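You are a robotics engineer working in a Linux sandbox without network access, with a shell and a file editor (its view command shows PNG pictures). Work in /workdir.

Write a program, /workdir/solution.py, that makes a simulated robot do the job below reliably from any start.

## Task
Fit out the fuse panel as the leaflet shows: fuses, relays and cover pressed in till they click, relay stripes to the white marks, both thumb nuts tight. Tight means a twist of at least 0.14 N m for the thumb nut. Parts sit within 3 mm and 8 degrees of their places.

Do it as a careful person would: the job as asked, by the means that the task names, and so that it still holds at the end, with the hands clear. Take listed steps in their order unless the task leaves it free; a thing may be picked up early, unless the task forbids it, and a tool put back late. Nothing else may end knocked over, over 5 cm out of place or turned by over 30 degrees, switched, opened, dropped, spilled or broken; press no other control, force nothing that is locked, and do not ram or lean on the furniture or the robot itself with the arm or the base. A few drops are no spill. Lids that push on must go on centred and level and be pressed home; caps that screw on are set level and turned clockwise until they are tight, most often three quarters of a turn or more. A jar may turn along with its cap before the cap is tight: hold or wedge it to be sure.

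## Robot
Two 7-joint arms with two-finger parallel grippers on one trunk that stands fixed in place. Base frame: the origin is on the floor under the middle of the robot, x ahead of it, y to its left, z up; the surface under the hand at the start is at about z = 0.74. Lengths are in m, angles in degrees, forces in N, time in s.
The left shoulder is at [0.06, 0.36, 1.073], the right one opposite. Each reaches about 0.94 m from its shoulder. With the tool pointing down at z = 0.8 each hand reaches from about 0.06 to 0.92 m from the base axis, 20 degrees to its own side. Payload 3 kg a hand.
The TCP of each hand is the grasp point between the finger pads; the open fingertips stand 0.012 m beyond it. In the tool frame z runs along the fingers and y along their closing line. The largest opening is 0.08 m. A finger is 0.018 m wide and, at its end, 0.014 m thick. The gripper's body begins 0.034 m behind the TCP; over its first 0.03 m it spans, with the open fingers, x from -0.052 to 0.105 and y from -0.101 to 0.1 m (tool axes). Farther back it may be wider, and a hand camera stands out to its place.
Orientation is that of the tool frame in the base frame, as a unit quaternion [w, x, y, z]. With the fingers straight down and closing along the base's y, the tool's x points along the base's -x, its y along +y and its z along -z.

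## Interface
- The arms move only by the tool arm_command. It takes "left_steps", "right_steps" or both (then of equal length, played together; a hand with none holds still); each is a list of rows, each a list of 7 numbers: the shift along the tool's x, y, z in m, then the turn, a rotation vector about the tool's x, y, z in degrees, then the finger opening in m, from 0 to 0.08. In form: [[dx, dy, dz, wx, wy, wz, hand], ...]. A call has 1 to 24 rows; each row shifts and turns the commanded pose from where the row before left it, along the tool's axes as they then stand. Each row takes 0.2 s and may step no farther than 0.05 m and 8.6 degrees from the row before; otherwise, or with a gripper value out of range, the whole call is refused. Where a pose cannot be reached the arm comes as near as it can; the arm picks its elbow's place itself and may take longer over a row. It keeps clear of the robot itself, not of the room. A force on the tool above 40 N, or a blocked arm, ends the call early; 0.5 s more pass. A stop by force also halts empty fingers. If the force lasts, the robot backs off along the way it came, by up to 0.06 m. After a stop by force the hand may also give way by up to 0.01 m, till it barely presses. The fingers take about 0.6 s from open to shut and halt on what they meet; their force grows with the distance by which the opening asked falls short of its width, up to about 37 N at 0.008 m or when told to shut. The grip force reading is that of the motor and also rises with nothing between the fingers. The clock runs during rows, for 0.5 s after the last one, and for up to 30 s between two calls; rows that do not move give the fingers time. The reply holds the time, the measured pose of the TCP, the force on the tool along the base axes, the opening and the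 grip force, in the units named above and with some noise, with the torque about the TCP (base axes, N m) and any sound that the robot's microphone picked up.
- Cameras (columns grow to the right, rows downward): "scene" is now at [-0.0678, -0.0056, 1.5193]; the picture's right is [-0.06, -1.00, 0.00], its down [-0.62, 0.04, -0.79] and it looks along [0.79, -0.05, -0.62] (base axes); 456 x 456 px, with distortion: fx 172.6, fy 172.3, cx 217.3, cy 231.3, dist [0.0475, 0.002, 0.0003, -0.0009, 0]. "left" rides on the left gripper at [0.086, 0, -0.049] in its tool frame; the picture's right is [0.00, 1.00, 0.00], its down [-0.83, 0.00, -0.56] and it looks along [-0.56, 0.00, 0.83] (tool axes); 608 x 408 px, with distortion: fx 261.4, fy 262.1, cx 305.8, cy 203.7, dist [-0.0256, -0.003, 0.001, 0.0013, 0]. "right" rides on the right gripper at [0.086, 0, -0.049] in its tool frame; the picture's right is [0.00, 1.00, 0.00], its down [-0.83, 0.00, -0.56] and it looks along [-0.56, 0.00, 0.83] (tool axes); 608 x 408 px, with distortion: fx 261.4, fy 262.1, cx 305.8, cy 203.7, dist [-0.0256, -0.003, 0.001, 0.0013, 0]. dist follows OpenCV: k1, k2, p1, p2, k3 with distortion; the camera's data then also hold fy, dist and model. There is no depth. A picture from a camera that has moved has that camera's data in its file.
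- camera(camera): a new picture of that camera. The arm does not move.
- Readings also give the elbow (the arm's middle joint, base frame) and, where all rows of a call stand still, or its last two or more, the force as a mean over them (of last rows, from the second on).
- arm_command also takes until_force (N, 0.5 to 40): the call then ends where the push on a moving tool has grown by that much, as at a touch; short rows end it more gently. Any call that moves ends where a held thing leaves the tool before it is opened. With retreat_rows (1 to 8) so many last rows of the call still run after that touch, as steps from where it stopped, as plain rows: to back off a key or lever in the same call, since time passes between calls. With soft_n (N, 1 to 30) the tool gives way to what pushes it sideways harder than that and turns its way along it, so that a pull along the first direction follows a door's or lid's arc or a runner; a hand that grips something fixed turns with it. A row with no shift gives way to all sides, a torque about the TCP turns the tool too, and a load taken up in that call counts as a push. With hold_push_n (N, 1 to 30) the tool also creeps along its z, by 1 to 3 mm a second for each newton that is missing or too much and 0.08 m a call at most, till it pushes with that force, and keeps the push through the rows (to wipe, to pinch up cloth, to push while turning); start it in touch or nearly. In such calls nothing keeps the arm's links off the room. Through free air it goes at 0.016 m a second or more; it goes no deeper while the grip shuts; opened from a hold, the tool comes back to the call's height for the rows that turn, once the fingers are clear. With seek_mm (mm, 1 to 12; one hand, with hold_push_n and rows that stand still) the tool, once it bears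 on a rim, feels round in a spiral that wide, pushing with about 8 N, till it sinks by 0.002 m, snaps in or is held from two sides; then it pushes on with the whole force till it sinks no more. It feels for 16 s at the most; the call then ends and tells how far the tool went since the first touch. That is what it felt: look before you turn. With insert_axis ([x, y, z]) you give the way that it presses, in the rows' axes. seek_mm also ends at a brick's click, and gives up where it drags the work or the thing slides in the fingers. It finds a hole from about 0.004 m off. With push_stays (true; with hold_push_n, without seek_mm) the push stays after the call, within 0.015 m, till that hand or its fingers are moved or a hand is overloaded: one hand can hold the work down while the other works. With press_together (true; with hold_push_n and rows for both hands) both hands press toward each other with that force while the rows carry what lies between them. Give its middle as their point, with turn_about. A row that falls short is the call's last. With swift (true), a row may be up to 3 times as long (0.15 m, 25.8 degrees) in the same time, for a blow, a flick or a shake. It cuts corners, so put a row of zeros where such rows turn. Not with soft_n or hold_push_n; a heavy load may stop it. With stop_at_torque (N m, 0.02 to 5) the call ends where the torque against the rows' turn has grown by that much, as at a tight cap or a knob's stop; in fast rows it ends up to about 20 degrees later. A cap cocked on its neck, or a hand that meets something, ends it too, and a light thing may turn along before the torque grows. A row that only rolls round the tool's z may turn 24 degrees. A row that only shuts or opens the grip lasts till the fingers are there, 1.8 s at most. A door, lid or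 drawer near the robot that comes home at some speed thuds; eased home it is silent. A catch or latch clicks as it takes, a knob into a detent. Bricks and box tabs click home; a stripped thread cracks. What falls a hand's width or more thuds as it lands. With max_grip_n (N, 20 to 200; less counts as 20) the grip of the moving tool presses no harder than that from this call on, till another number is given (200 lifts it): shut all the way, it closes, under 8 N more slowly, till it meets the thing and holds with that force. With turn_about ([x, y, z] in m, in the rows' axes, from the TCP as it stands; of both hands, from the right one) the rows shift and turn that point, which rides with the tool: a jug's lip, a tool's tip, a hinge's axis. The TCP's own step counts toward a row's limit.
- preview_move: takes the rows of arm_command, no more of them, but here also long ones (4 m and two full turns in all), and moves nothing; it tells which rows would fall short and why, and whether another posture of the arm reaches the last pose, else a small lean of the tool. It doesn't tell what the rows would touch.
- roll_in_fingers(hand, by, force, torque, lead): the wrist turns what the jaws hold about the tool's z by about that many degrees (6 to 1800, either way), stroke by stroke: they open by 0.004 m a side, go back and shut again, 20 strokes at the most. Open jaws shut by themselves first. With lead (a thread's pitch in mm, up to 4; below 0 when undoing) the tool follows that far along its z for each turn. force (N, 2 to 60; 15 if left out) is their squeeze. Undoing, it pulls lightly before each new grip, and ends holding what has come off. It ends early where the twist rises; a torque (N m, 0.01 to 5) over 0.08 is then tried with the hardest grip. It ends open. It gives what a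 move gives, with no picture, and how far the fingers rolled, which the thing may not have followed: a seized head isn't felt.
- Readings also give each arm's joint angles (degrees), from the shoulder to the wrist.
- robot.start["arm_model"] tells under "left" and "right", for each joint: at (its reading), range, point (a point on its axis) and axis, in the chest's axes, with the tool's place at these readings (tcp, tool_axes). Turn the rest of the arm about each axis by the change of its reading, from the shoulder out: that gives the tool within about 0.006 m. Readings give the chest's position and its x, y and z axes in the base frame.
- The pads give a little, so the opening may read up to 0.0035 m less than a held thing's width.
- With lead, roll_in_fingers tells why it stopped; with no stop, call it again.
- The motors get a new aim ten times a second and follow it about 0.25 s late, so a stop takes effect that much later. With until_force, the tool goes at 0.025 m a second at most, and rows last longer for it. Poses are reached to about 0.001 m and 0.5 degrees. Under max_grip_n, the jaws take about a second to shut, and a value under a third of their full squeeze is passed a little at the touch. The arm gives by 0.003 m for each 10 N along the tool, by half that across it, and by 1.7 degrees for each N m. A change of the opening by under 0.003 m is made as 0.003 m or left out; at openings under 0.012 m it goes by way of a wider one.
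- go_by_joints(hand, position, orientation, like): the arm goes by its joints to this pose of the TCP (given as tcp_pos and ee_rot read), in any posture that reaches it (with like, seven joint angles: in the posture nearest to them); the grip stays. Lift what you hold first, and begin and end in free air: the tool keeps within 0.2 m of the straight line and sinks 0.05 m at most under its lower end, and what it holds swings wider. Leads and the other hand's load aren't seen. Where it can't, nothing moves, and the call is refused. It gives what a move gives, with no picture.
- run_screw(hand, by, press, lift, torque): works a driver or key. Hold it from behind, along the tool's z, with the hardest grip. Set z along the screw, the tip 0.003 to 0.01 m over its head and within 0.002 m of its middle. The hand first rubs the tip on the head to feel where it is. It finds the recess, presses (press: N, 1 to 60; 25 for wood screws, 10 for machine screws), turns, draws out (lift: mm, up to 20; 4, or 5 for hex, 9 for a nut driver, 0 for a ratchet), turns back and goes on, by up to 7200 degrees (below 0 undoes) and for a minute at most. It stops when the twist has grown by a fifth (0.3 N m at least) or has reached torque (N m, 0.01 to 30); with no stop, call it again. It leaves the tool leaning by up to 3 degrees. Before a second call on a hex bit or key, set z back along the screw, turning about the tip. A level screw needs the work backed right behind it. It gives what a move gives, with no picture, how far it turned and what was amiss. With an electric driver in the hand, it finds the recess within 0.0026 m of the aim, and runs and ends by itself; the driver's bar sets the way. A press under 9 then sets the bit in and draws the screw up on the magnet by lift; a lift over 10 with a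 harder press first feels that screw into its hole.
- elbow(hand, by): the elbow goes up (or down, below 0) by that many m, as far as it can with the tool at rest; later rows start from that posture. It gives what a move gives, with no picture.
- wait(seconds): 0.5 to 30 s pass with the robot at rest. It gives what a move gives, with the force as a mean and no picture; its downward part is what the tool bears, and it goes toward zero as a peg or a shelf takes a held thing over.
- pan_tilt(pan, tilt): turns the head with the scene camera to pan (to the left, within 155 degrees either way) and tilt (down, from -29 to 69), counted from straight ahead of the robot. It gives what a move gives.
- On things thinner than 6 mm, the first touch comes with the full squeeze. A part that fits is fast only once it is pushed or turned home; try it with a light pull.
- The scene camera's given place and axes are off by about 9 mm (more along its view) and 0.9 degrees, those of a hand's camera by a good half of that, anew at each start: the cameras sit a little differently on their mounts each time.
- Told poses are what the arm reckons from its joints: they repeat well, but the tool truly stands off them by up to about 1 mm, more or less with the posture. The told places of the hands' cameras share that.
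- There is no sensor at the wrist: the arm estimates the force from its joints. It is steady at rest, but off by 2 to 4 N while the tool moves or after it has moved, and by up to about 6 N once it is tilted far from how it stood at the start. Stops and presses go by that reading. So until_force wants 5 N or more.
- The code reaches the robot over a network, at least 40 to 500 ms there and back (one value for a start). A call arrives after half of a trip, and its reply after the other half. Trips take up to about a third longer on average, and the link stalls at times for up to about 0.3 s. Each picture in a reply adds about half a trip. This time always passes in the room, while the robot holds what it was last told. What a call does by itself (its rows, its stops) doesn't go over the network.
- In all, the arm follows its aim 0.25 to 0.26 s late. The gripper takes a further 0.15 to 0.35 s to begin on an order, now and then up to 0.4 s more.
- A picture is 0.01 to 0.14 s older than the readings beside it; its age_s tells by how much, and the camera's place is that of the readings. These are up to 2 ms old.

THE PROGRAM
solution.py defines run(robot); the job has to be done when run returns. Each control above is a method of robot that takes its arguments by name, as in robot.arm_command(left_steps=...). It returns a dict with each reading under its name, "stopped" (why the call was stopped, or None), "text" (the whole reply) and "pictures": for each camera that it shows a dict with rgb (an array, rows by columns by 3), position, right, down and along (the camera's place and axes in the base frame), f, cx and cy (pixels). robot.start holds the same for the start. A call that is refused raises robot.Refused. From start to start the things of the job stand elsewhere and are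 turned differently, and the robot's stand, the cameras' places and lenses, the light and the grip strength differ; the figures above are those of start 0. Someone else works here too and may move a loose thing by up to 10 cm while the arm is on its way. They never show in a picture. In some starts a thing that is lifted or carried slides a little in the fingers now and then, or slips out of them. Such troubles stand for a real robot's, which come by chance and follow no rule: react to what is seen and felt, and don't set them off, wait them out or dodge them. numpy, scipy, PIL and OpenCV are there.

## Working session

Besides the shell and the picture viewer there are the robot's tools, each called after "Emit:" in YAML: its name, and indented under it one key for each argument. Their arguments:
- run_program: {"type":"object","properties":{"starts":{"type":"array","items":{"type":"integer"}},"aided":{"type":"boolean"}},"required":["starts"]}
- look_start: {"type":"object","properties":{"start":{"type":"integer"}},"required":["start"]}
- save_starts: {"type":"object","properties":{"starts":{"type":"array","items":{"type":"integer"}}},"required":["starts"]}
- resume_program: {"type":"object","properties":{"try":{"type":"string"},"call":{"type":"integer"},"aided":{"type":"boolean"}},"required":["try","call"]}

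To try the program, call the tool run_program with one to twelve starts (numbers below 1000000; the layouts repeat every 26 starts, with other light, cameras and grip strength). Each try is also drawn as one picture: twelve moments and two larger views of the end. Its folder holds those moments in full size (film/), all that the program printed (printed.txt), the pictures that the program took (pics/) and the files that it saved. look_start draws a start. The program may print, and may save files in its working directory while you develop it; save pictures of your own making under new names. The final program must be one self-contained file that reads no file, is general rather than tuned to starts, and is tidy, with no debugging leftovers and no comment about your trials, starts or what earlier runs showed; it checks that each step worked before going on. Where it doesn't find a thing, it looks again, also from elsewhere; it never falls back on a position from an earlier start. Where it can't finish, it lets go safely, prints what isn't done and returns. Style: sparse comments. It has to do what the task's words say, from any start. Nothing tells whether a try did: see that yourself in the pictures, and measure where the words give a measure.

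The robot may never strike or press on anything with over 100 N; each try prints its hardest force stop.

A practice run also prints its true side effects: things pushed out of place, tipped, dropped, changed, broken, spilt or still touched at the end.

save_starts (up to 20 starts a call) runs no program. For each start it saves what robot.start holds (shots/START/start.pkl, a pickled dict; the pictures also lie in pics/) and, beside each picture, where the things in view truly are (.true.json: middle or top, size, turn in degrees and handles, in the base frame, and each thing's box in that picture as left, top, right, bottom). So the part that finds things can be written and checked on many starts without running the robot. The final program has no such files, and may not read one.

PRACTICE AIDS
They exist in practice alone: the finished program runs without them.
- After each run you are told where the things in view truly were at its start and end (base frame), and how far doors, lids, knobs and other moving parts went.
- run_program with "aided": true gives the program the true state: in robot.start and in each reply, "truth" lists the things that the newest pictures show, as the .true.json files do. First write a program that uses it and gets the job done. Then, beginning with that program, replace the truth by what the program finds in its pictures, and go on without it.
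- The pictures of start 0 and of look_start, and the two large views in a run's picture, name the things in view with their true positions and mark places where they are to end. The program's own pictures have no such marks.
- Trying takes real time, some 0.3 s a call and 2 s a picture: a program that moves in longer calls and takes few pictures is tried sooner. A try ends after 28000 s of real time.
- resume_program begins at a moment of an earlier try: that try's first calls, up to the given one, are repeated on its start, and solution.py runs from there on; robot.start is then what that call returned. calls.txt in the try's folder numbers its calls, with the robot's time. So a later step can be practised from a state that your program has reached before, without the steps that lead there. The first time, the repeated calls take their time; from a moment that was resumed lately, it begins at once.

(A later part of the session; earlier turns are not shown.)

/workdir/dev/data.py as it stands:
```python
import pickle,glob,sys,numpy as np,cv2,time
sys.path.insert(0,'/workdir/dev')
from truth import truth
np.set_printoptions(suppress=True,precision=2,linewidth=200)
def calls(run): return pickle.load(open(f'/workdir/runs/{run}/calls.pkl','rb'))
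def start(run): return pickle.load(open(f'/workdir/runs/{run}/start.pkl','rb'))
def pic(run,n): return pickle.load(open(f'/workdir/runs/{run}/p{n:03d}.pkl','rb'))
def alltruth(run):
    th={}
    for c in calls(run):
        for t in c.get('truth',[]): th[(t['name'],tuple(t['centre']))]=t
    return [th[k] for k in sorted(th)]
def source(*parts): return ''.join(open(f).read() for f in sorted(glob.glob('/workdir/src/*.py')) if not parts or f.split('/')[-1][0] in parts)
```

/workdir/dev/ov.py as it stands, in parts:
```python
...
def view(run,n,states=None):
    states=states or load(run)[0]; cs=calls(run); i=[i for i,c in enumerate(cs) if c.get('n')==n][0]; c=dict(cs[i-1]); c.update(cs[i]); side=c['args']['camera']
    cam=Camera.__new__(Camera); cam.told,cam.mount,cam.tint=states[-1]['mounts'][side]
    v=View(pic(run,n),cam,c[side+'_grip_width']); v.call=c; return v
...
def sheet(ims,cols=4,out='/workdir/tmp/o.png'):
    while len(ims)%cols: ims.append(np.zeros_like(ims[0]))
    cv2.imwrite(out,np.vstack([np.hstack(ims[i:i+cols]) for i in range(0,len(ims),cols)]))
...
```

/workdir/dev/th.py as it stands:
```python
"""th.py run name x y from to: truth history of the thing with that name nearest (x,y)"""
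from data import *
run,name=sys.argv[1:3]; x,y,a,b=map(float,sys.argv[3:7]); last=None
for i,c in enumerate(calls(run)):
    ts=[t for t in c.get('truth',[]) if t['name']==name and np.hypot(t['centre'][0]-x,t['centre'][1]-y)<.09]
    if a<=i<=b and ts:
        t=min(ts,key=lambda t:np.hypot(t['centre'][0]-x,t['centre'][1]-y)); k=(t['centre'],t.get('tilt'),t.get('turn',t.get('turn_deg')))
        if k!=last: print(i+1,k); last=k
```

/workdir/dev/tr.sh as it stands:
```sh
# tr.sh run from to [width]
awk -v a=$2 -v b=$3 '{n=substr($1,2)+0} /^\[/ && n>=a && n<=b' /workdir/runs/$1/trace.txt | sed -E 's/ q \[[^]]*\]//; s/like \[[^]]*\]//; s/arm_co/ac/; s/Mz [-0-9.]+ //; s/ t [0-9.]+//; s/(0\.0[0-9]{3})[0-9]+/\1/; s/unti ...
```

Emit:
run_program:
  starts: [9,7,13,16,22,3,4,5,11]
  aided: true

```text
start 9: the program ran to its end; ended at 1536 s after 964 calls; force stops 0; side effects: none; picture: runs/025_start9/film.png
truly, at the start (base frame, m): copper link middle [0.584, -0.19, 0.755], turned 12.0 degrees; green fuse middle [0.5, -0.007, 0.744], turned -100.0 degrees; yellow fuse middle [0.62, 0.539, 0.744], turned 40.0 degrees; orange fuse middle [0.505, 0.461, 0.744], turned -76.0 degrees; yellow fuse middle [0.437, 0.361, 0.744], turned -136.0 degrees; blue fuse middle [0.449, 0.042, 0.744], turned 72.0 degrees; green fuse middle [0.885, 0.295, 0.744], turned 79.0 degrees; red fuse middle [0.666, 0.213, 0.744], turned 58.0 degrees; yellow fuse middle [0.499, 0.229, 0.744], turned 116.0 degrees; black relay middle [0.472, -0.076, 0.753], turned 113.0 degrees; blue relay middle [0.803, -0.091, 0.753], turned 9.0 degrees; black relay middle [0.829, -0.211, 0.753], turned -83.0 degrees; brown relay middle [0.783, 0.087, 0.761], turned -5.0 degrees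; thumb nut middle [0.486, -0.196, 0.746], turned -39.0 degrees; thumb nut middle [0.382, -0.179, 0.746], turned -31.0 degrees; fuse cover middle [0.77, 0.338, 0.76], turned -88.0 degrees
truly, at the end (base frame, m): copper link middle [0.665, -0.067, 0.77], turned -90.0 degrees; yellow fuse middle [0.631, -0.002, 0.779], turned 90.0 degrees; blue fuse middle [0.631, 0.064, 0.779], turned 90.0 degrees; green fuse middle [0.631, 0.042, 0.779], turned 90.0 degrees; red fuse middle [0.631, 0.02, 0.779], turned 90.0 degrees; yellow fuse middle [0.631, 0.086, 0.779], turned 90.0 degrees; black relay middle [0.708, 0.153, 0.778], turned -90.0 degrees; blue relay middle [0.708, 0.103, 0.778], turned -90.0 degrees; black relay middle [0.708, 0.052, 0.778], turned -90.0 degrees; brown relay middle [0.708, 0.003, 0.778], turned -90.0 degrees; thumb nut middle [0.639, -0.067, 0.778], turned 84.0 degrees; thumb nut middle [0.691, -0.067, 0.778], turned 77.0 degrees; fuse cover middle [0.63, 0.075, 0.781], turned -90.0 degrees; fuse holder middle [0.645, 0.335, 0.749], turned -90.0 degrees; link rest middle [0.584, -0.19, 0.747], turned -78.0 degrees; relay holder middle [0.695, -0.215, 0.748], turned -90.0 degrees
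The panel is fitted out.
EV lay_; lay_; yellow fuse 2@321 pick: it has moved; lay_; drag; lay_

start 7: the program ran to its end; ended at 2135 s after 1166 calls; force stops 1, the hardest at 40 N; side effects: none; picture: runs/025_start7/film.png
truly, at the start (base frame, m): copper link middle [0.577, -0.276, 0.755], turned 3.0 degrees; green fuse middle [0.827, 0.072, 0.744], turned -108.0 degrees; yellow fuse middle [0.751, 0.156, 0.744], turned -2.0 degrees; orange fuse middle [0.656, 0.173, 0.746], turned -78.0 degrees; yellow fuse middle [0.488, 0.224, 0.744], turned 71.0 degrees; blue fuse middle [0.542, 0.038, 0.744], turned -103.0 degrees; green fuse middle [0.424, 0.066, 0.744], turned 110.0 degrees; red fuse middle [0.777, 0.389, 0.744], turned 131.0 degrees; yellow fuse middle [0.788, -0.024, 0.75], turned -5.0 degrees; black relay middle [0.801, -0.152, 0.753], turned -54.0 degrees; blue relay middle [0.846, -0.267, 0.753], turned -132.0 degrees; black relay middle [0.471, -0.072, 0.753], turned -171.0 degrees; brown relay middle [0.702, -0.381, 0.753], turned -94.0 degrees; thumb nut middle [0.541, -0.381, 0.746], turned 30.0 degrees; thumb nut middle [0.504, -0.026, 0.746], turned -172.0 degrees; fuse cover middle [0.93, 0.301, 0.76], turned -169.0 degrees
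truly, at the end (base frame, m): copper link middle [0.665, -0.116, 0.77], turned -90.0 degrees; green fuse middle [0.63, -0.008, 0.779], turned -90.0 degrees; yellow fuse middle [0.631, 0.08, 0.779], turned 90.0 degrees; orange fuse middle [0.631, 0.058, 0.779], turned 90.0 degrees; yellow fuse middle [0.631, 0.036, 0.779], turned 90.0 degrees; blue fuse middle [0.631, 0.014, 0.779], turned 90.0 degrees; green fuse middle [0.631, 0.102, 0.779], turned 90.0 degrees; red fuse middle [0.631, -0.03, 0.779], turned 90.0 degrees; yellow fuse middle [0.631, -0.052, 0.779], turned 90.0 degrees; black relay middle [0.708, 0.003, 0.778], turned -90.0 degrees; blue relay middle [0.708, 0.053, 0.778], turned -90.0 degrees; black relay middle [0.708, 0.103, 0.778], turned -90.0 degrees; brown relay middle [0.708, -0.047, 0.778], turned -90.0 degrees; thumb nut middle [0.639, -0.117, 0.778], turned -171.0 degrees; thumb nut middle [0.691, -0.117, 0.778], turned -74.0 degrees; fuse cover middle [0.63, 0.025, 0.781], turned -90.0 degrees
The panel is fitted out.
EV lay_; lay_; orange fuse 3@366 pick: the jaws missed it; lay_; lay_; green fuse 6@561 pick: the jaws missed it; green fuse 6@587 pick: the jaws missed it; drag; lay_; lay_; lay_

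start 13: the program ran to its end; ended at 1807 s after 1070 calls; force stops 0; side effects: none; picture: runs/025_start13/film.png
truly, at the start (base frame, m): copper link middle [0.486, -0.152, 0.755], turned 16.0 degrees; green fuse middle [0.814, 0.124, 0.744], turned -92.0 degrees; yellow fuse middle [0.769, 0.188, 0.744], turned 33.0 degrees; orange fuse middle [0.628, 0.178, 0.744], turned -137.0 degrees; yellow fuse middle [0.441, 0.264, 0.744], turned 169.0 degrees; blue fuse middle [0.442, 0.339, 0.744], turned 167.0 degrees; green fuse middle [0.804, 0.254, 0.744], turned 169.0 degrees; red fuse middle [0.832, 0.171, 0.744], turned -27.0 degrees; yellow fuse middle [0.794, 0.024, 0.748], turned -5.0 degrees; black relay middle [0.812, -0.102, 0.753], turned -20.0 degrees; blue relay middle [0.592, -0.213, 0.753], turned -105.0 degrees; black relay middle [0.501, -0.416, 0.753], turned -43.0 degrees; brown relay middle [0.802, -0.06, 0.758], turned 81.0 degrees; thumb nut middle [0.79, -0.154, 0.746], turned 90.0 degrees; thumb nut middle [0.695, -0.179, 0.746], turned 35.0 degrees; fuse cover middle [0.871, 0.393, 0.76], turned 110.0 degrees
truly, at the end (base frame, m): copper link middle [0.665, -0.116, 0.77], turned -90.0 degrees; green fuse middle [0.631, -0.008, 0.779], turned 90.0 degrees; yellow fuse middle [0.631, 0.036, 0.779], turned 90.0 degrees; orange fuse middle [0.631, 0.058, 0.779], turned 90.0 degrees; yellow fuse middle [0.631, 0.08, 0.779], turned 90.0 degrees; blue fuse middle [0.631, 0.014, 0.779], turned 90.0 degrees; green fuse middle [0.631, 0.102, 0.779], turned 90.0 degrees; red fuse middle [0.631, -0.03, 0.779], turned 90.0 degrees; yellow fuse middle [0.631, -0.052, 0.779], turned 90.0 degrees; black relay middle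 [0.708, 0.002, 0.778], turned -90.0 degrees; blue relay middle [0.708, 0.052, 0.779], turned -90.0 degrees; black relay middle [0.708, 0.102, 0.778], turned -90.0 degrees; brown relay middle [0.708, -0.047, 0.778], turned -90.0 degrees; thumb nut middle [0.639, -0.117, 0.778], turned -106.0 degrees; thumb nut middle [0.691, -0.117, 0.778], turned 121.0 degrees; fuse cover middle [0.63, 0.025, 0.781], turned 90.0 degrees
The panel is fitted out.
EV black relay 1@53 pick: it has moved; lay_; lay_; lay_; green fuse 6@564 hand_over: it slipped out of the fingers; lay_; green fuse 6@615 hand_over: it slipped out of the fingers; lay_; lay_

start 16: the program ran to its end; ended at 1460 s after 898 calls; force stops 0; side effects: none; picture: runs/025_start16/film.png
truly, at the start (base frame, m): copper link middle [0.512, -0.206, 0.755], turned 13.0 degrees; green fuse middle [0.49, 0.398, 0.744], turned 146.0 degrees; yellow fuse middle [0.761, 0.234, 0.744], turned 7.0 degrees; orange fuse middle [0.697, 0.413, 0.744], turned 18.0 degrees; yellow fuse middle [0.514, 0.003, 0.744], turned 16.0 degrees; blue fuse middle [0.824, 0.069, 0.744], turned -163.0 degrees; green fuse middle [0.564, 0.064, 0.744], turned 74.0 degrees; red fuse middle [0.455, 0.147, 0.744], turned 71.0 degrees; yellow fuse middle [0.801, -0.09, 0.744], turned -54.0 degrees; black relay middle [0.621, -0.471, 0.753], turned 132.0 degrees; blue relay middle [0.781, -0.156, 0.753], turned -83.0 degrees; black relay middle [0.795, -0.006, 0.758], turned -24.0 degrees; brown relay middle [0.472, -0.055, 0.753], turned 46.0 degrees; thumb nut middle [0.608, -0.197, 0.746], turned -21.0 degrees; thumb nut middle [0.583, -0.259, 0.746], turned 149.0 degrees; fuse cover middle [0.859, 0.386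, 0.76], turned -124.0 degrees
truly, at the end (base frame, m): copper link middle [0.666, -0.116, 0.77], turned -90.0 degrees; green fuse middle [0.63, 0.102, 0.779], turned 90.0 degrees; yellow fuse middle [0.631, 0.08, 0.779], turned 90.0 degrees; orange fuse middle [0.631, 0.058, 0.779], turned 90.0 degrees; yellow fuse middle [0.631, 0.036, 0.779], turned 90.0 degrees; blue fuse middle [0.631, 0.014, 0.779], turned 90.0 degrees; green fuse middle [0.631, -0.008, 0.779], turned 90.0 degrees; red fuse middle [0.631, -0.03, 0.779], turned 90.0 degrees; yellow fuse middle [0.63, -0.052, 0.779], turned -90.0 degrees; black relay middle [0.708, 0.103, 0.778], turned -90.0 degrees; blue relay middle [0.708, 0.053, 0.778], turned -90.0 degrees; black relay middle [0.708, 0.003, 0.778], turned -90.0 degrees; brown relay middle [0.708, -0.047, 0.778], turned -90.0 degrees; thumb nut middle [0.639, -0.117, 0.778], turned 137.0 degrees; thumb nut middle [0.691, -0.117, 0.778], turned -84.0 degrees; fuse cover middle [0.63, 0.025, 0.781], turned 90.0 degrees
The panel is fitted out.
EV lay_; lay_; lay_; lay_

start 22: the program ran to its end; ended at 1779 s after 1028 calls; force stops 0; side effects: none; picture: runs/025_start22/film.png
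truly, at the start (base frame, m): copper link middle [0.529, -0.301, 0.755], turned -9.0 degrees; green fuse middle [0.694, 0.174, 0.763], turned 81.0 degrees; yellow fuse middle [0.463, 0.209, 0.744], turned 160.0 degrees; orange fuse middle [0.761, 0.147, 0.744], turned -22.0 degrees; yellow fuse middle [0.482, 0.266, 0.744], turned 156.0 degrees; blue fuse middle [0.547, 0.029, 0.744], turned -165.0 degrees; green fuse middle [0.54, 0.387, 0.744], turned 165.0 degrees; red fuse middle [0.495, 0.045, 0.744], turned 77.0 degrees; yellow fuse middle [0.64, 0.13, 0.744], turned 108.0 degrees; black relay middle [0.599, -0.483, 0.753], turned -61.0 degrees; blue relay middle [0.646, -0.255, 0.756], turned -167.0 degrees; black relay middle [0.386, -0.083, 0.753], turned 25.0 degrees; brown relay middle [0.821, -0.109, 0.753], turned 93.0 degrees; thumb nut middle [0.779, -0.208, 0.746], turned 67.0 degrees; thumb nut middle [0.865, -0.355, 0.746], turned -128.0 degrees; fuse cover middle [0.893, 0.214, 0.76], turned 41.0 degrees
truly, at the end (base frame, m): copper link middle [0.666, -0.167, 0.77], turned -89.0 degrees; green fuse middle [0.63, -0.058, 0.779], turned 90.0 degrees; yellow fuse middle [0.631, -0.014, 0.779], turned 90.0 degrees; orange fuse middle [0.631, 0.008, 0.779], turned -90.0 degrees; yellow fuse middle [0.631, 0.03, 0.779], turned 90.0 degrees; blue fuse middle [0.63, -0.036, 0.779], turned -90.0 degrees; green fuse middle [0.631, 0.052, 0.779], turned 90.0 degrees; red fuse middle [0.631, -0.08, 0.779], turned 90.0 degrees; yellow fuse middle [0.631, -0.102, 0.779], turned 90.0 degrees; black relay middle [0.708, -0.047, 0.778], turned -90.0 degrees; blue relay middle [0.708, 0.003, 0.778], turned -90.0 degrees; black relay middle [0.708, 0.053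, 0.778], turned -90.0 degrees; brown relay middle [0.708, -0.097, 0.778], turned -90.0 degrees; thumb nut middle [0.639, -0.167, 0.778], turned -133.0 degrees; thumb nut middle [0.691, -0.167, 0.778], turned 121.0 degrees; fuse cover middle [0.63, -0.025, 0.781], turned -90.0 degrees
The panel is fitted out.
EV lay_; green fuse 1@243 pick: it has moved; lay_; green fuse 6@531 press_in: it did not go home; lay_; thumb nut 2@818 pick: it slipped out of the fingers; lay_

start 3: the program ran to its end; ended at 1746 s after 888 calls; force stops 0; side effects: none; picture: runs/025_start3/film.png
truly, at the start (base frame, m): copper link middle [0.6, -0.242, 0.755], turned 1.0 degrees; green fuse middle [0.738, 0.211, 0.744], turned -70.0 degrees; yellow fuse middle [0.509, 0.191, 0.744], turned -31.0 degrees; orange fuse middle [0.573, 0.299, 0.745], turned 180.0 degrees; yellow fuse middle [0.721, 0.477, 0.744], turned 81.0 degrees; blue fuse middle [0.484, 0.04, 0.744], turned -120.0 degrees; green fuse middle [0.562, 0.006, 0.744], turned 45.0 degrees; red fuse middle [0.658, 0.16, 0.744], turned -131.0 degrees; yellow fuse middle [0.519, 0.268, 0.744], turned -128.0 degrees; black relay middle [0.758, -0.022, 0.753], turned -13.0 degrees; blue relay middle [0.526, -0.065, 0.753], turned 176.0 degrees; black relay middle [0.416, -0.195, 0.753], turned -13.0 degrees; brown relay middle [0.452, -0.088, 0.753], turned -136.0 degrees; thumb nut middle [0.786, -0.201, 0.746], turned -168.0 degrees; thumb nut middle [0.496, -0.256, 0.746], turned -63.0 degrees; fuse cover middle [0.811, 0.295, 0.76], turned -95.0 degrees
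truly, at the end (base frame, m): copper link middle [0.666, -0.116, 0.77], turned -90.0 degrees; green fuse middle [0.631, 0.102, 0.779], turned -90.0 degrees; yellow fuse middle [0.631, 0.036, 0.779], turned 90.0 degrees; orange fuse middle [0.631, 0.058, 0.779], turned 90.0 degrees; yellow fuse middle [0.631, 0.08, 0.779], turned 90.0 degrees; blue fuse middle [0.63, 0.014, 0.779], turned -90.0 degrees; green fuse middle [0.631, -0.008, 0.779], turned -90.0 degrees; red fuse middle [0.631, -0.03, 0.779], turned -90.0 degrees; yellow fuse middle [0.631, -0.052, 0.779], turned 90.0 degrees; black relay middle [0.708, 0.003, 0.778], turned -90.0 degrees; blue relay middle [0.708, 0.053, 0.778], turned -90.0 degrees; black relay middle [0.708, 0.103, 0.778], turned -90.0 degrees; brown relay middle [0.708, -0.047, 0.778], turned -90.0 degrees; thumb nut middle [0.639, -0.117, 0.778], turned 29.0 degrees; thumb nut middle [0.691, -0.117, 0.778], turned 81.0 degrees; fuse cover middle [0.63, 0.025, 0.781], turned -90.0 degrees
The panel is fitted out.
EV lay_; lay_; lay_; lay_

start 4: the program ran to its end; ended at 1613 s after 969 calls; force stops 0; side effects: none; picture: runs/025_start4/film.png
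truly, at the start (base frame, m): copper link middle [0.553, -0.372, 0.755], turned 23.0 degrees; green fuse middle [0.856, 0.156, 0.744], turned 36.0 degrees; yellow fuse middle [0.674, 0.076, 0.744], turned 70.0 degrees; orange fuse middle [0.535, 0.219, 0.744], turned 135.0 degrees; yellow fuse middle [0.83, -0.042, 0.744], turned -180.0 degrees; blue fuse middle [0.555, -0.177, 0.744], turned -109.0 degrees; green fuse middle [0.836, 0.05, 0.744], turned -6.0 degrees; red fuse middle [0.541, 0.307, 0.744], turned -174.0 degrees; yellow fuse middle [0.794, -0.002, 0.748], turned 1.0 degrees; black relay middle [0.558, -0.28, 0.753], turned -174.0 degrees; blue relay middle [0.648, -0.411, 0.756], turned -149.0 degrees; black relay middle [0.811, -0.109, 0.753], turned -158.0 degrees; brown relay middle [0.783, -0.49, 0.753], turned -63.0 degrees; thumb nut middle [0.642, -0.268, 0.746], turned 36.0 degrees; thumb nut middle [0.813, -0.311, 0.746], turned -39.0 degrees; fuse cover middle [0.758, 0.204, 0.76], turned -98.0 degrees
truly, at the end (base frame, m): copper link middle [0.666, -0.216, 0.77], turned -90.0 degrees; green fuse middle [0.631, 0.002, 0.779], turned -90.0 degrees; yellow fuse middle [0.631, -0.02, 0.779], turned 90.0 degrees; orange fuse middle [0.631, -0.042, 0.779], turned 90.0 degrees; yellow fuse middle [0.631, -0.152, 0.779], turned -90.0 degrees; blue fuse middle [0.631, -0.086, 0.779], turned 90.0 degrees; green fuse middle [0.631, -0.108, 0.779], turned 90.0 degrees; red fuse middle [0.631, -0.13, 0.779], turned 90.0 degrees; yellow fuse middle [0.631, -0.064, 0.779], turned 90.0 degrees; black relay middle [0.708, -0.098, 0.779], turned -90.0 degrees; blue relay middle [0.708, -0.047, 0.778], turned -90.0 degrees; black relay middle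 [0.708, 0.002, 0.779], turned -90.0 degrees; brown relay middle [0.708, -0.147, 0.778], turned -90.0 degrees; thumb nut middle [0.639, -0.217, 0.778], turned 165.0 degrees; thumb nut middle [0.691, -0.217, 0.778], turned 126.0 degrees; fuse cover middle [0.63, -0.075, 0.781], turned -90.0 degrees
The panel is fitted out.
EV lay_; lay_; lay_; lay_; lay_; lay_

start 5: the program ran to its end; ended at 1785 s after 1080 calls; force stops 0; side effects: none; picture: runs/025_start5/film.png
truly, at the start (base frame, m): copper link middle [0.544, -0.27, 0.755], turned 38.0 degrees; green fuse middle [0.783, 0.181, 0.744], turned -78.0 degrees; yellow fuse middle [0.832, 0.014, 0.744], turned -4.0 degrees; orange fuse middle [0.547, 0.305, 0.744], turned -131.0 degrees; yellow fuse middle [0.472, 0.188, 0.744], turned -124.0 degrees; blue fuse middle [0.762, 0.105, 0.75], turned 97.0 degrees; green fuse middle [0.492, 0.083, 0.744], turned 101.0 degrees; red fuse middle [0.693, 0.161, 0.745], turned 156.0 degrees; yellow fuse middle [0.557, 0.01, 0.744], turned -52.0 degrees; black relay middle [0.58, -0.481, 0.753], turned -130.0 degrees; blue relay middle [0.819, -0.097, 0.753], turned 25.0 degrees; black relay middle [0.652, -0.425, 0.753], turned -118.0 degrees; brown relay middle [0.487, -0.105, 0.753], turned -83.0 degrees; thumb nut middle [0.829, -0.143, 0.746], turned 88.0 degrees; thumb nut middle [0.848, -0.295, 0.746], turned 9.0 degrees; fuse cover middle [0.866, 0.364, 0.76], turned -140.0 degrees
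truly, at the end (base frame, m): copper link middle [0.665, -0.117, 0.77], turned -90.0 degrees; green fuse middle [0.631, 0.102, 0.779], turned 90.0 degrees; yellow fuse middle [0.631, 0.036, 0.779], turned -90.0 degrees; orange fuse middle [0.631, 0.058, 0.779], turned 90.0 degrees; yellow fuse middle [0.631, 0.08, 0.779], turned 90.0 degrees; blue fuse middle [0.631, 0.014, 0.779], turned 90.0 degrees; green fuse middle [0.631, -0.008, 0.779], turned 90.0 degrees; red fuse middle [0.631, -0.03, 0.779], turned -90.0 degrees; yellow fuse middle [0.631, -0.052, 0.779], turned -90.0 degrees; black relay middle [0.708, 0.103, 0.778], turned -90.0 degrees; blue relay middle [0.708, 0.053, 0.778], turned -90.0 degrees; black relay middle [0.708, 0.003, 0.778], turned -90.0 degrees; brown relay middle [0.708, -0.047, 0.778], turned -90.0 degrees; thumb nut middle [0.691, -0.117, 0.778], turned -125.0 degrees; thumb nut middle [0.639, -0.117, 0.778], turned 151.0 degrees; fuse cover middle [0.63, 0.025, 0.781], turned 90.0 degrees
The panel is fitted out.
EV lay_; black relay 1@83 hand_over: it slipped out of the fingers; lay_; black relay 3@218 pick: it slipped out of the fingers; lay_; lay_; lay_; lay_

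start 11: the program ran to its end; ended at 1820 s after 1004 calls; force stops 0; side effects: none; picture: runs/025_start11/film.png
truly, at the start (base frame, m): copper link middle [0.483, -0.113, 0.755], turned -9.0 degrees; green fuse middle [0.538, 0.095, 0.744], turned 52.0 degrees; yellow fuse middle [0.728, 0.257, 0.744], turned 167.0 degrees; orange fuse middle [0.666, 0.209, 0.744], turned -78.0 degrees; yellow fuse middle [0.842, 0.23, 0.744], turned 176.0 degrees; blue fuse middle [0.423, 0.37, 0.744], turned 141.0 degrees; green fuse middle [0.505, 0.159, 0.744], turned -136.0 degrees; red fuse middle [0.532, 0.333, 0.744], turned -31.0 degrees; yellow fuse middle [0.823, 0.329, 0.744], turned -140.0 degrees; black relay middle [0.59, -0.17, 0.753], turned 68.0 degrees; blue relay middle [0.798, -0.352, 0.753], turned 108.0 degrees; black relay middle [0.576, -0.32, 0.753], turned -78.0 degrees; brown relay middle [0.789, -0.054, 0.753], turned -70.0 degrees; thumb nut middle [0.486, 0.043, 0.746], turned 161.0 degrees; thumb nut middle [0.771, -0.125, 0.746], turned 60.0 degrees; fuse cover middle [0.598, 0.502, 0.76], turned -177.0 degrees
truly, at the end (base frame, m): copper link middle [0.664, -0.066, 0.77], turned -90.0 degrees; green fuse middle [0.63, 0.152, 0.779], turned 90.0 degrees; yellow fuse middle [0.63, 0.13, 0.779], turned 90.0 degrees; orange fuse middle [0.631, 0.108, 0.779], turned -90.0 degrees; yellow fuse middle [0.631, -0.002, 0.779], turned 90.0 degrees; blue fuse middle [0.63, 0.064, 0.779], turned 90.0 degrees; green fuse middle [0.631, 0.042, 0.779], turned 90.0 degrees; red fuse middle [0.63, 0.02, 0.779], turned 90.0 degrees; yellow fuse middle [0.63, 0.086, 0.779], turned 90.0 degrees; black relay middle [0.708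, 0.153, 0.778], turned -90.0 degrees; blue relay middle [0.708, 0.103, 0.778], turned -90.0 degrees; black relay middle [0.708, 0.053, 0.778], turned -90.0 degrees; brown relay middle [0.708, 0.003, 0.778], turned -90.0 degrees; thumb nut middle [0.639, -0.067, 0.778], turned -69.0 degrees; thumb nut middle [0.691, -0.067, 0.778], turned -147.0 degrees; fuse cover middle [0.63, 0.075, 0.781], turned 90.0 degrees
The panel is fitted out.
EV blue relay 2@105 hand_over: it slipped out of the fingers; lay_; lay_; yellow fuse 2@345 lay_down: it slipped out of the fingers; survey; lay_
```

```bash
cd /workdir/dev; cat > t5.py <<'E'
from ov import *
run='025_start9'; cs=calls(run); last={}
for c in cs[-8:]:
    for t in c.get('truth',[]):
        if 'fuse' in t['name'] or 'nut' in t['name']: last[(t['name'],round(t['centre'][1],2),round(t['centre'][0],2))]=(t['centre'],t.get('tilt'))
for k in sorted(last,key=lambda k:-k[1]): print(k[0],last[k])
ns=[c['n'] for c in cs if 'n' in c][-2:]
sheet([(view(run,n).rgb[::-1,::-1,::-1]**.75*255).astype('u1') for n in ns],2)
E
./py t5.py
```

```text
green fuse ([0.631, 0.152, 0.779], 1)
yellow fuse ([0.631, 0.13, 0.779], 0)
orange fuse ([0.631, 0.108, 0.779], 0)
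yellow fuse ([0.631, 0.086, 0.779], 0)
fuse cover ([0.63, 0.075, 0.781], 0)
blue fuse ([0.631, 0.064, 0.779], 0)
green fuse ([0.631, 0.042, 0.779], 0)
red fuse ([0.631, 0.02, 0.779], 1)
yellow fuse ([0.631, -0.002, 0.779], 0)
thumb nut ([0.639, -0.067, 0.778], 0)
thumb nut ([0.691, -0.067, 0.778], 0)
```

View /workdir/tmp/o.png

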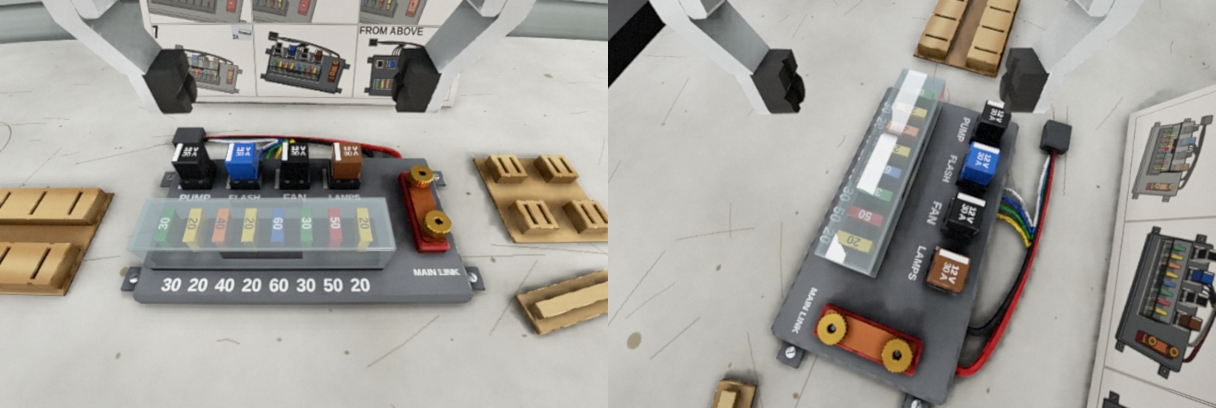

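```bash
cd /workdir/dev; grep -l Traceback ../runs/0{19,2}*/trace.txt; grep -c REFUSED ../runs/025*/trace.txt | tr '\n' ' '; echo; sh tr.sh 025_start22 505 540 190; ./py th.py 025_start22 "green fuse" .63 -.06 500 545
```

```text
../runs/025_start11/trace.txt:17 ../runs/025_start13/trace.txt:4 ../runs/025_start16/trace.txt:3 ../runs/025_start22/trace.txt:1 ../runs/025_start3/trace.txt:9 ../runs/025_start4/trace.txt:16 ../runs/025_start5/trace.txt:15 ../runs/025_start7/trace.txt:4 ../runs/025_start9/trace.txt:22 
[505] picture 81 left
[505] << find_held <green fuse m0.56 [1.1, 0.2, 15.9] z[-0.01, 0.0, 1.0] x[1.0, -0.0, 0.01] w29.3> 0.2500 = <green fuse m0.85 [1.2, 0.2, 15.9] z[-0.01, 0.0, 1.0] x[1.0, -0.0, 0.01] w29.3>
[505] << panel_offset T([629.5, -25.0, 740.3] yaw180 tilt180) = [-0.55, -0.41, 0.15]
[506] ac l 1 0.0 [0.6292, -0.0573, 0.8214] F [-0.8, -0.5, 2.0] w 0.028 
[507] ac l 2 0.0 [0.6289, -0.0585, 0.8157] F [0.3, 0.1, 0.6] w 0.028 
[508] ac l 6 0.0 {'uf': 7} [0.6287, -0.0584, 0.8105] F [-0.5, 0.0, 1.5] w 0.028 stopped in row 4 (left hand): FORCE; 's line, as far along as the tool got
[509] ac l 14 0.0 {'uf': 24} [0.6289, -0.0631, 0.8082] F [-1.0, -0.1, 0.8] w 0.0281 stopped in row 10 (left hand): FORCE; 's line, as far along as the tool got
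[510] ac l 1 0.0 [0.629, -0.063, 0.8081] F [-1.0, -0.3, 1.0] w 0.0281 
[511] picture 82 left
[511] << find_held <green fuse m0.85 [1.2, 0.2, 15.9] z[-0.01, 0.0, 1.0] x[1.0, -0.0, 0.01] w29.3> 0.1200 = <green fuse m0.66 [4.5, 0.1, 10.9] z[-0.24, 0.0, 0.97] x[0.97, -0.0, 0.24] w29.3>
[512] ac l 6 0.0 {'uf': 25} [0.6289, -0.0626, 0.828] F [-0.3, -1.1, -3.0] w 0.0281 
[513] go_by_ l 0 [0.6292, -0.0658, 0.8797] F [-0.2, 0.1, -0.3] w 0.0281 
[514] ac l 2 0.0 {'uf': 15} [0.6295, -0.0646, 0.8212] F [-0.6, 0.5, 1.1] w 0.0281 
[515] ac l 1 0.0 [0.6294, -0.0647, 0.8215] F [-0.4, 0.6, 1.2] w 0.0281 
[516] picture 83 left
[516] << find_held <green fuse m0.66 [4.5, 0.1, 10.9] z[-0.24, 0.0, 0.97] x[0.97, -0.0, 0.24] w29.3> 0.2500 = <green fuse m0.78 [4.5, 0.1, 10.9] z[-0.24, 0.0, 0.97] x[0.97, -0.0, 0.24] w29.3
[516] << panel_offset T([629.5, -25.0, 740.3] yaw180 tilt180) = [-0.69, -0.54, -0.49]
[517] ac l 1 0.0 [0.6286, -0.0674, 0.8146] F [-2.0, 0.6, 1.0] w 0.0281 
[518] ac l 2 0.0 [0.6288, -0.0683, 0.8071] F [-0.6, -0.9, 2.0] w 0.0281 
[519] ac l 6 0.0 {'uf': 7} [0.6288, -0.0685, 0.8047] F [-0.2, 0.9, 0.0] w 0.0281 stopped in row 4 (left hand): FORCE; 's line, as far along as the tool got
[520] ac l 14 0.0 {'uf': 24} [0.6285, -0.0702, 0.788] F [-1.0, -3.1, 0.8] w 0.0284 stopped in row 14 (left hand): FORCE; 's line, as far along as the tool got
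[521] ac l 1 0.0 [0.6285, -0.0701, 0.7881] F [0.2, -5.2, -0.5] w 0.0284 
[522] picture 84 left
[522] << find_held <green fuse m0.78 [4.5, 0.1, 10.9] z[-0.24, 0.0, 0.97] x[0.97, -0.0, 0.24] w29.3> 0.1200 = <green fuse m0.59 [2.3, 0.4, 9.1] z[0.1, 0.0, 0.99] x[0.99, -0.0, -0.1] w29.3>
[523] ac l 18 0.0 {'uf': 34} [0.6289, -0.0702, 0.788] F [0.0, -2.8, 1.6] w 0.0284 stopped in row 10 (left hand): FORCE; 's line, as far along as the tool got
[524] ac l 1 0.0 [0.6289, -0.0702, 0.788] F [-0.2, -5.0, 1.7] w 0.0284 
[525] picture 85 left
[525] << find_held <green fuse m0.59 [2.3, 0.4, 9.1] z[0.1, 0.0, 0.99] x[0.99, -0.0, -0.1] w29.3> 0.1200 = <green fuse m0.86 [2.2, 0.5, 9.2] z[0.1, 0.0, 0.99] x[0.99, -0.0, -0.1] w29.3>
[526] ac l 1 0.0383 [0.6289, -0.0701, 0.7879] F [-0.4, -0.4, -1.1] w 0.0384 
[527] ac l 4 0.0383 [0.6287, -0.0674, 0.8372] F [-0.4, -0.5, -2.5] w 0.0384 
[527] >> prod left green fuse 6 34
[528] ac l 1 0.0 [0.6286, -0.0686, 0.8371] F [-0.6, 0.1, -1.8] w 0.0 
[529] ac l 2 0.0 {'uf': 15} [0.6291, -0.0576, 0.8246] F [0.5, 0.7, 0.5] w 0.0 
[530] ac l 10 0.0 {'uf': 8} [0.6298, -0.058, 0.7972] F [-1.4, 0.1, 1.2] w 0.0 
[531] ac l 2 0.0 [0.6291, -0.0572, 0.847] F [0.1, -1.3, -1.2] w 0.0 
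[531] << prod = -0.0109
[531] !! SETBACK in press_in left green fuse 6 : it did not go home
[531] >> stand_down 
[532] go_by_ l 0 [0.4194, 0.4197, 1.0201] F [0.0, 0.4, 1.1] w 0.0 
[532] >> fit green fuse 6
[532] >> inspect <green fuse m0.65 [629.4, -65.9, 779.6] z[0.01, 0.34, -0.94] x[0.0, 0.94, 0.34] w0.0>
[533] go_by_ r 0 [0.621, -0.0645, 0.8738] F [-0.8, -0.5, 1.7] w 0.0442 
[534] ac r 1 0.08 [0.621, -0.0648, 0.8738] F [-0.8, -0.4, 1.6] w 0.08 
[535] ac r 1 0.08 [0.621, -0.0648, 0.8738] F [-0.8, -0.4, 1.6] w 0.08 
[536] picture 86 right
[537] go_by_ r 0 [0.632, -0.0745, 0.874] F [-0.4, 0.1, 1.5] w 0.08 
[538] ac r 1 0.08 [0.6319, -0.0742, 0.8741] F [-0.4, 0.1, 1.4] w 0.08 
[539] picture 87 right
[539] << inspect = <green fuse m1.10 [630.0, -66.5, 779.5] z[-0.01, 1.0, -0.02] x[0.04, -0.02, -1.0] w0.0>
[539] grasp G(s2.9 left T([629.5, -57.8, 789.3] yaw-89 tilt3) open42 <green fuse m0.00 [-8.5, 0.0, 9.9] z[1.0, 0.0, -0.0] x[0.0, -0.0, 1.0] w28.0>)
[539] >> pick <green fuse m1.10 [630.0, -66.5, 779.5] z[-0.01, 1.0, -0.02] x[0.04, -0.02, -1.0] w0.0> G(s2.9 left T([629.5, -57.8, 789.3] yaw-89 tilt3) open42 <green fuse m0.00 [-8.5, 0.0, 9
[540] go_by_ r 0 [0.4197, -0.4203, 1.0195] F [-1.3, 0.7, 2.1] w 0.08 
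501 ([0.629, -0.059, 0.861], 2, None)
502 ([0.629, -0.057, 0.861], 10, None)
503 ([0.63, -0.058, 0.807], 10, None)
506 ([0.629, -0.056, 0.801], 10, None)
507 ([0.629, -0.057, 0.796], 10, None)
508 ([0.629, -0.057, 0.791], 10, None)
509 ([0.629, -0.059, 0.79], 19, None)
512 ([0.629, -0.059, 0.81], 19, None)
513 ([0.629, -0.057, 0.863], 33, None)
514 ([0.63, -0.057, 0.805], 33, None)
517 ([0.628, -0.059, 0.798], 33, None)
518 ([0.629, -0.06, 0.791], 33, None)
519 ([0.629, -0.06, 0.788], 34, None)
520 ([0.629, -0.056, 0.78], 69, None)
521 ([0.629, -0.056, 0.781], 69, None)
523 ([0.629, -0.056, 0.78], 69, None)
526 ([0.63, -0.059, 0.778], 88, None)
```

```bash
cd /workdir/dev; sh tr.sh 025_start7 340 700 250 | grep -E "grasp|SETBACK|drag|follow" | cut -c1-250; ./py th.py 025_start7 "green fuse" .82 .07 0 700;  ./py th.py 025_start7 "orange fuse" .656 .173 0 420
```

```text
[356] grasp G(s1.3 left T([649.3, 172.1, 757.7] yaw-92 tilt6) open57 <orange fuse m0.00 [4.6, -0.8, 10.3] z[-0.42, 0.89, 0.17] x[0.14, -0.11, 0.98] w43.0>)
[360] << follow <orange fuse m1.19 [649.8, 176.9, 747.5] z[0.89, -0.45, -0.08] x[-0.0, 0.16, -0.99] w0.0> = <orange fuse m1.07 [649.4, 176.7, 747.5] z[0.89, -0.44, -0.08] x[-0.01, 0.16, -0.99] w0.0>
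[366] !! SETBACK in pick <orange fuse m1.19 [649.8, 176.9, 747.5] z[0.89, -0.45, -0.08] x[-0.0, 0.16, -0.99] w0.0> G(s1.3 left T([649.3, 172.1, 757.7] yaw-92 tilt6) open57 <orange fuse m0.00 [4.6, -0.8, 10.3] z[-0.42, 0.89, 0.17] x[0.14, -0.11, 0.98]
[380] grasp G(s1.4 left T([651.4, 172.1, 759.9] yaw87 tilt9) open41 <orange fuse m0.00 [-6.4, 1.2, 12.4] z[-0.04, -1.0, -0.01] x[-0.31, 0.01, 0.95] w27.2>)
[384] << follow <orange fuse m1.09 [650.5, 176.7, 746.8] z[1.0, -0.02, -0.0] x[0.0, 0.17, -0.99] w0.0> = <orange fuse m1.35 [650.6, 177.2, 746.8] z[1.0, -0.04, -0.0] x[0.0, 0.17, -0.99] w0.0>
[403] grasp G(s3.0 left T([450.6, 57.8, 753.7] yaw1 tilt0) open42 <orange fuse m0.00 [-8.5, 0.0, 9.4] z[1.0, -0.0, -0.0] x[0.0, 0.0, 1.0] w28.0>)
[407] << follow <orange fuse m1.40 [459.1, 57.9, 744.3] z[-1.0, -0.01, -0.0] x[0.0, -0.0, -1.0] w0.0> = <orange fuse m0.96 [459.1, 58.3, 744.3] z[-1.0, -0.01, 0.0] x[-0.0, -0.0, -1.0] w0.0>
[445] grasp G(s2.8 left T([488.4, 227.2, 755.5] yaw-109 tilt0) open42 <yellow fuse m0.00 [-8.5, 0.0, 11.0] z[1.0, 0.0, 0.0] x[-0.0, -0.0, 1.0] w28.0>)
[449] << follow <yellow fuse m1.23 [485.6, 219.1, 744.5] z[0.32, 0.95, -0.0] x[0.0, -0.0, -1.0] w0.0> = <yellow fuse m1.12 [485.2, 219.5, 744.5] z[0.32, 0.95, -0.0] x[-0.0, -0.0, -1.0] w0.0>
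[486] grasp G(s2.1 left T([543.1, 45.0, 757.9] yaw-13 tilt0) open36 <blue fuse m0.00 [-0.0, 0.0, 13.3] z[0.0, -1.0, -0.0] x[0.0, 0.0, 1.0] w22.0>)
[490] << follow <blue fuse m1.39 [543.1, 45.0, 744.6] z[-0.23, -0.97, -0.0] x[-0.0, 0.0, -1.0] w0.0> = <blue fuse m1.22 [543.4, 45.1, 744.5] z[-0.23, -0.97, -0.0] x[-0.0, 0.0, -1.0] w0.0>
[508] grasp G(s2.8 left T([450.2, 59.8, 755.5] yaw-0 tilt0) open42 <blue fuse m0.00 [-8.5, 0.0, 11.0] z[1.0, -0.0, -0.0] x[0.0, -0.0, 1.0] w28.0>)
[512] << follow <blue fuse m1.31 [458.7, 59.8, 744.5] z[-1.0, 0.0, 0.0] x[-0.0, 0.0, -1.0] w0.0> = <blue fuse m1.02 [458.7, 60.1, 744.5] z[-1.0, 0.01, -0.01] x[0.01, 0.0, -1.0] w0.0>
[550] grasp G(s0.9 left T([820.6, 76.5, 756.8] yaw-178 tilt28) open50 <green fuse m0.00 [1.1, -1.9, 14.6] z[-0.3, 0.94, -0.15] x[-0.47, -0.01, 0.88] w36.3>)
[555] << follow <green fuse m1.37 [828.4, 78.4, 744.4] z[-0.31, -0.95, 0.0] x[-0.0, 0.0, -1.0] w0.0> = <green fuse m1.34 [827.9, 79.1, 744.4] z[-0.31, -0.95, 0.0] x[0.0, -0.0, -1.0] w0.0>
[561] !! SETBACK in pick <green fuse m1.37 [828.4, 78.4, 744.4] z[-0.31, -0.95, 0.0] x[-0.0, 0.0, -1.0] w0.0> G(s0.9 left T([820.6, 76.5, 756.8] yaw-178 tilt28) open50 <green fuse m0.00 [1.1, -1.9, 14.6] z[-0.3, 0.94, -0.15] x[-0.47, -0.01, 0.88] w36
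[576] grasp G(s0.3 left T([816.6, 69.9, 757.8] yaw-153 tilt28) open53 <green fuse m0.00 [-0.1, -3.2, 15.0] z[-0.41, 0.88, -0.21] x[-0.46, -0.0, 0.89] w39.4>)
[581] << follow <green fuse m1.30 [821.3, 75.8, 744.5] z[-0.02, -1.0, 0.0] x[-0.0, -0.0, -1.0] w0.0> = <green fuse m1.35 [820.3, 75.7, 744.4] z[-0.02, -1.0, 0.0] x[0.0, -0.0, -1.0] w0.0>
[587] !! SETBACK in pick <green fuse m1.30 [821.3, 75.8, 744.5] z[-0.02, -1.0, 0.0] x[-0.0, -0.0, -1.0] w0.0> G(s0.3 left T([816.6, 69.9, 757.8] yaw-153 tilt28) open53 <green fuse m0.00 [-0.1, -3.2, 15.0] z[-0.41, 0.88, -0.21] x[-0.46, -0.0, 0.89] w3
[602] grasp G(s0.4 left T([826.9, 69.1, 757.1] yaw152 tilt29) open50 <green fuse m0.00 [-7.9, -0.1, 10.0] z[0.75, 0.5, 0.43] x[-0.49, -0.02, 0.87] w36.4>)
[602] >> drag <green fuse m1.22 [825.0, 70.0, 744.5] z[0.52, -0.85, -0.0] x[0.0, 0.0, -1.0] w0.0> [-3.88, 14.49, 0.0] left T([826.8, 69.5, 763.4] yaw165 tilt30)
[616] grasp G(s1.2 left T([820.5, 84.2, 756.5] yaw148 tilt27) open51 <green fuse m0.00 [-4.2, -0.8, 11.5] z[0.8, 0.44, 0.4] x[-0.45, 0.0, 0.89] w37.3>)
[622] << follow <green fuse m1.23 [822.1, 84.1, 744.4] z[0.53, -0.85, -0.0] x[-0.0, 0.0, -1.0] w0.0> = <green fuse m1.19 [821.3, 84.4, 744.4] z[0.53, -0.85, -0.0] x[-0.0, 0.0, -1.0] w0.0>
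[642] grasp G(s3.0 right T([447.0, 52.0, 753.7] yaw32 tilt0) open42 <green fuse m0.00 [-8.5, 0.0, 9.4] z[1.0, 0.0, 0.0] x[-0.0, -0.0, 1.0] w28.0>)
[647] << follow <green fuse m1.11 [454.2, 56.5, 744.3] z[-0.85, -0.53, -0.0] x[0.0, 0.0, -1.0] w0.0> = <green fuse m1.06 [454.2, 55.3, 744.3] z[-0.85, -0.53, -0.0] x[0.0, 0.0, -1.0] w0.0>
[683] grasp G(s2.8 left T([774.2, 392.1, 755.6] yaw-49 tilt0) open42 <red fuse m0.00 [-8.5, 0.0, 11.0] z[1.0, 0.0, 0.0] x[-0.0, 0.0, 1.0] w28.0>)
[687] << follow <red fuse m1.24 [779.8, 385.6, 744.6] z[-0.65, 0.76, 0.0] x[-0.0, 0.0, -1.0] w0.0> = <red fuse m1.06 [779.7, 385.3, 744.6] z[-0.65, 0.76, -0.0] x[0.0, -0.0, -1.0] w0.0>
1 ([0.827, 0.072, 0.744], 88, None)
559 ([0.822, 0.069, 0.744], 88, None)
560 ([0.821, 0.068, 0.744], 88, None)
585 ([0.827, 0.067, 0.744], 88, None)
586 ([0.829, 0.063, 0.745], 80, None)
587 ([0.829, 0.063, 0.744], 88, None)
606 ([0.83, 0.063, 0.744], 88, None)
608 ([0.826, 0.076, 0.745], 91, None)
609 ([0.826, 0.077, 0.744], 88, None)
626 ([0.831, 0.076, 0.746], 92, None)
627 ([0.831, 0.077, 0.759], 92, None)
628 ([0.822, 0.082, 0.797], 92, None)
629 ([0.823, 0.082, 0.869], 92, None)
1 ([0.656, 0.173, 0.746], 84, None)
364 ([0.657, 0.175, 0.746], 88, None)
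389 ([0.658, 0.175, 0.761], 88, None)
390 ([0.658, 0.178, 0.801], 88, None)
391 ([0.658, 0.178, 0.866], 88, None)
```

```bash
cd /workdir; awk 'length>120{print FILENAME":"FNR": "length": "$0}' src/*.py; cat src/*.py > /tmp/final.py; python3 -m pyflakes /tmp/final.py 2>&1 | head; python3 -m pycodestyle --max-line-length=120 /tmp/final.py 2>&1 | head -5; python3 - <<'E'
import re,ast,collections
s=open('/tmp/final.py').read(); t=ast.parse(s)
names=[n.name for n in ast.walk(t) if isinstance(n,(ast.FunctionDef,ast.ClassDef))]
names+=[x.id for n in t.body if isinstance(n,ast.Assign) for tg in n.targets for x in ast.walk(tg) if isinstance(x,ast.Name)]
names+=[n.attr for n in ast.walk(t) if isinstance(n,ast.Attribute) and isinstance(n.ctx,ast.Store)]
print([n for n in set(names) if len(re.findall(r'\b'+n+r'\b',s))<2])
print([(k) for k in re.findall(r"^    '([a-z ]+)': \(",s,re.M) if s.count("'"+k+"'")<2])
print(len(s.splitlines()),'lines;',len(re.findall(r'#',s)),'comments;',s.count('"""')//2,'docstrings')
E
grep -n "#" /tmp/final.py | cut -c1-150
```

```text
src/e_find.py:134: 122:         centres = [focus(views, kind, paint, spot(guess), floor, screens) for paint in {kind.paint, kind.shape.paints[0]}]
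src/f_plan.py:346: 122:         path = np.vstack([np.linspace(a, b, int(np.abs(b - a).max() / 0.06) + 4) for a, b in zip(postures, postures[1:])])
python3.13: No module named pyflakes
python3.13: No module named pycodestyle
['__add__']
[]
2003 lines; 24 comments; 103 docstrings
26:# ---------------------------------------------------------------- poses (4 x 4, also in stacks)
102:# ---------------------------------------------------------------- arms
256:# ---------------------------------------------------------------- shapes
430:# The panel's frame: on the table under the middle of the fuse block, x away from the robot.
448:# Lettering on the plate: centre of its ink, half height and half width of a window around it.
456:# Parts have their origin in the body's middle and z pointing the way they go in.
491:# ---------------------------------------------------------------- pictures
589:# Hue and its spread; then saturation and brightness, each as: none, full, full, none.
739:# ---------------------------------------------------------------- the panel's lettering
852:# ---------------------------------------------------------------- finding parts
879:        self.off_centre = -0.022 if self.family == 'cover' else 0  # keeps its end in the camera's view
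900:    if colour == 'black':  # among dark things only its blades and stripe give it away
1085:            part.merit /= 0.65 + 0.35 * ramp(abs(part.pose[2, 0]), 0.2, 0.7)  # on its edge or end it shows less
1145:# ---------------------------------------------------------------- planning
1167:# In the leaflet's order.
1498:# ---------------------------------------------------------------- the job
1503:GIVE = 0.7 * MM  # of the arm, for each newton
1505:THREAD = 2200  # degrees that run a nut down its stud, with some to spare
1507:# Camera shots for the left arm, mirrored for the right: x, y, distance, yaw, pitch.
1527:    # -------- moving
1578:    # -------- looking
1628:                seen.merit += 0.2  # it bears out what was known
1662:    # -------- handling
1783:    # -------- fitting
```

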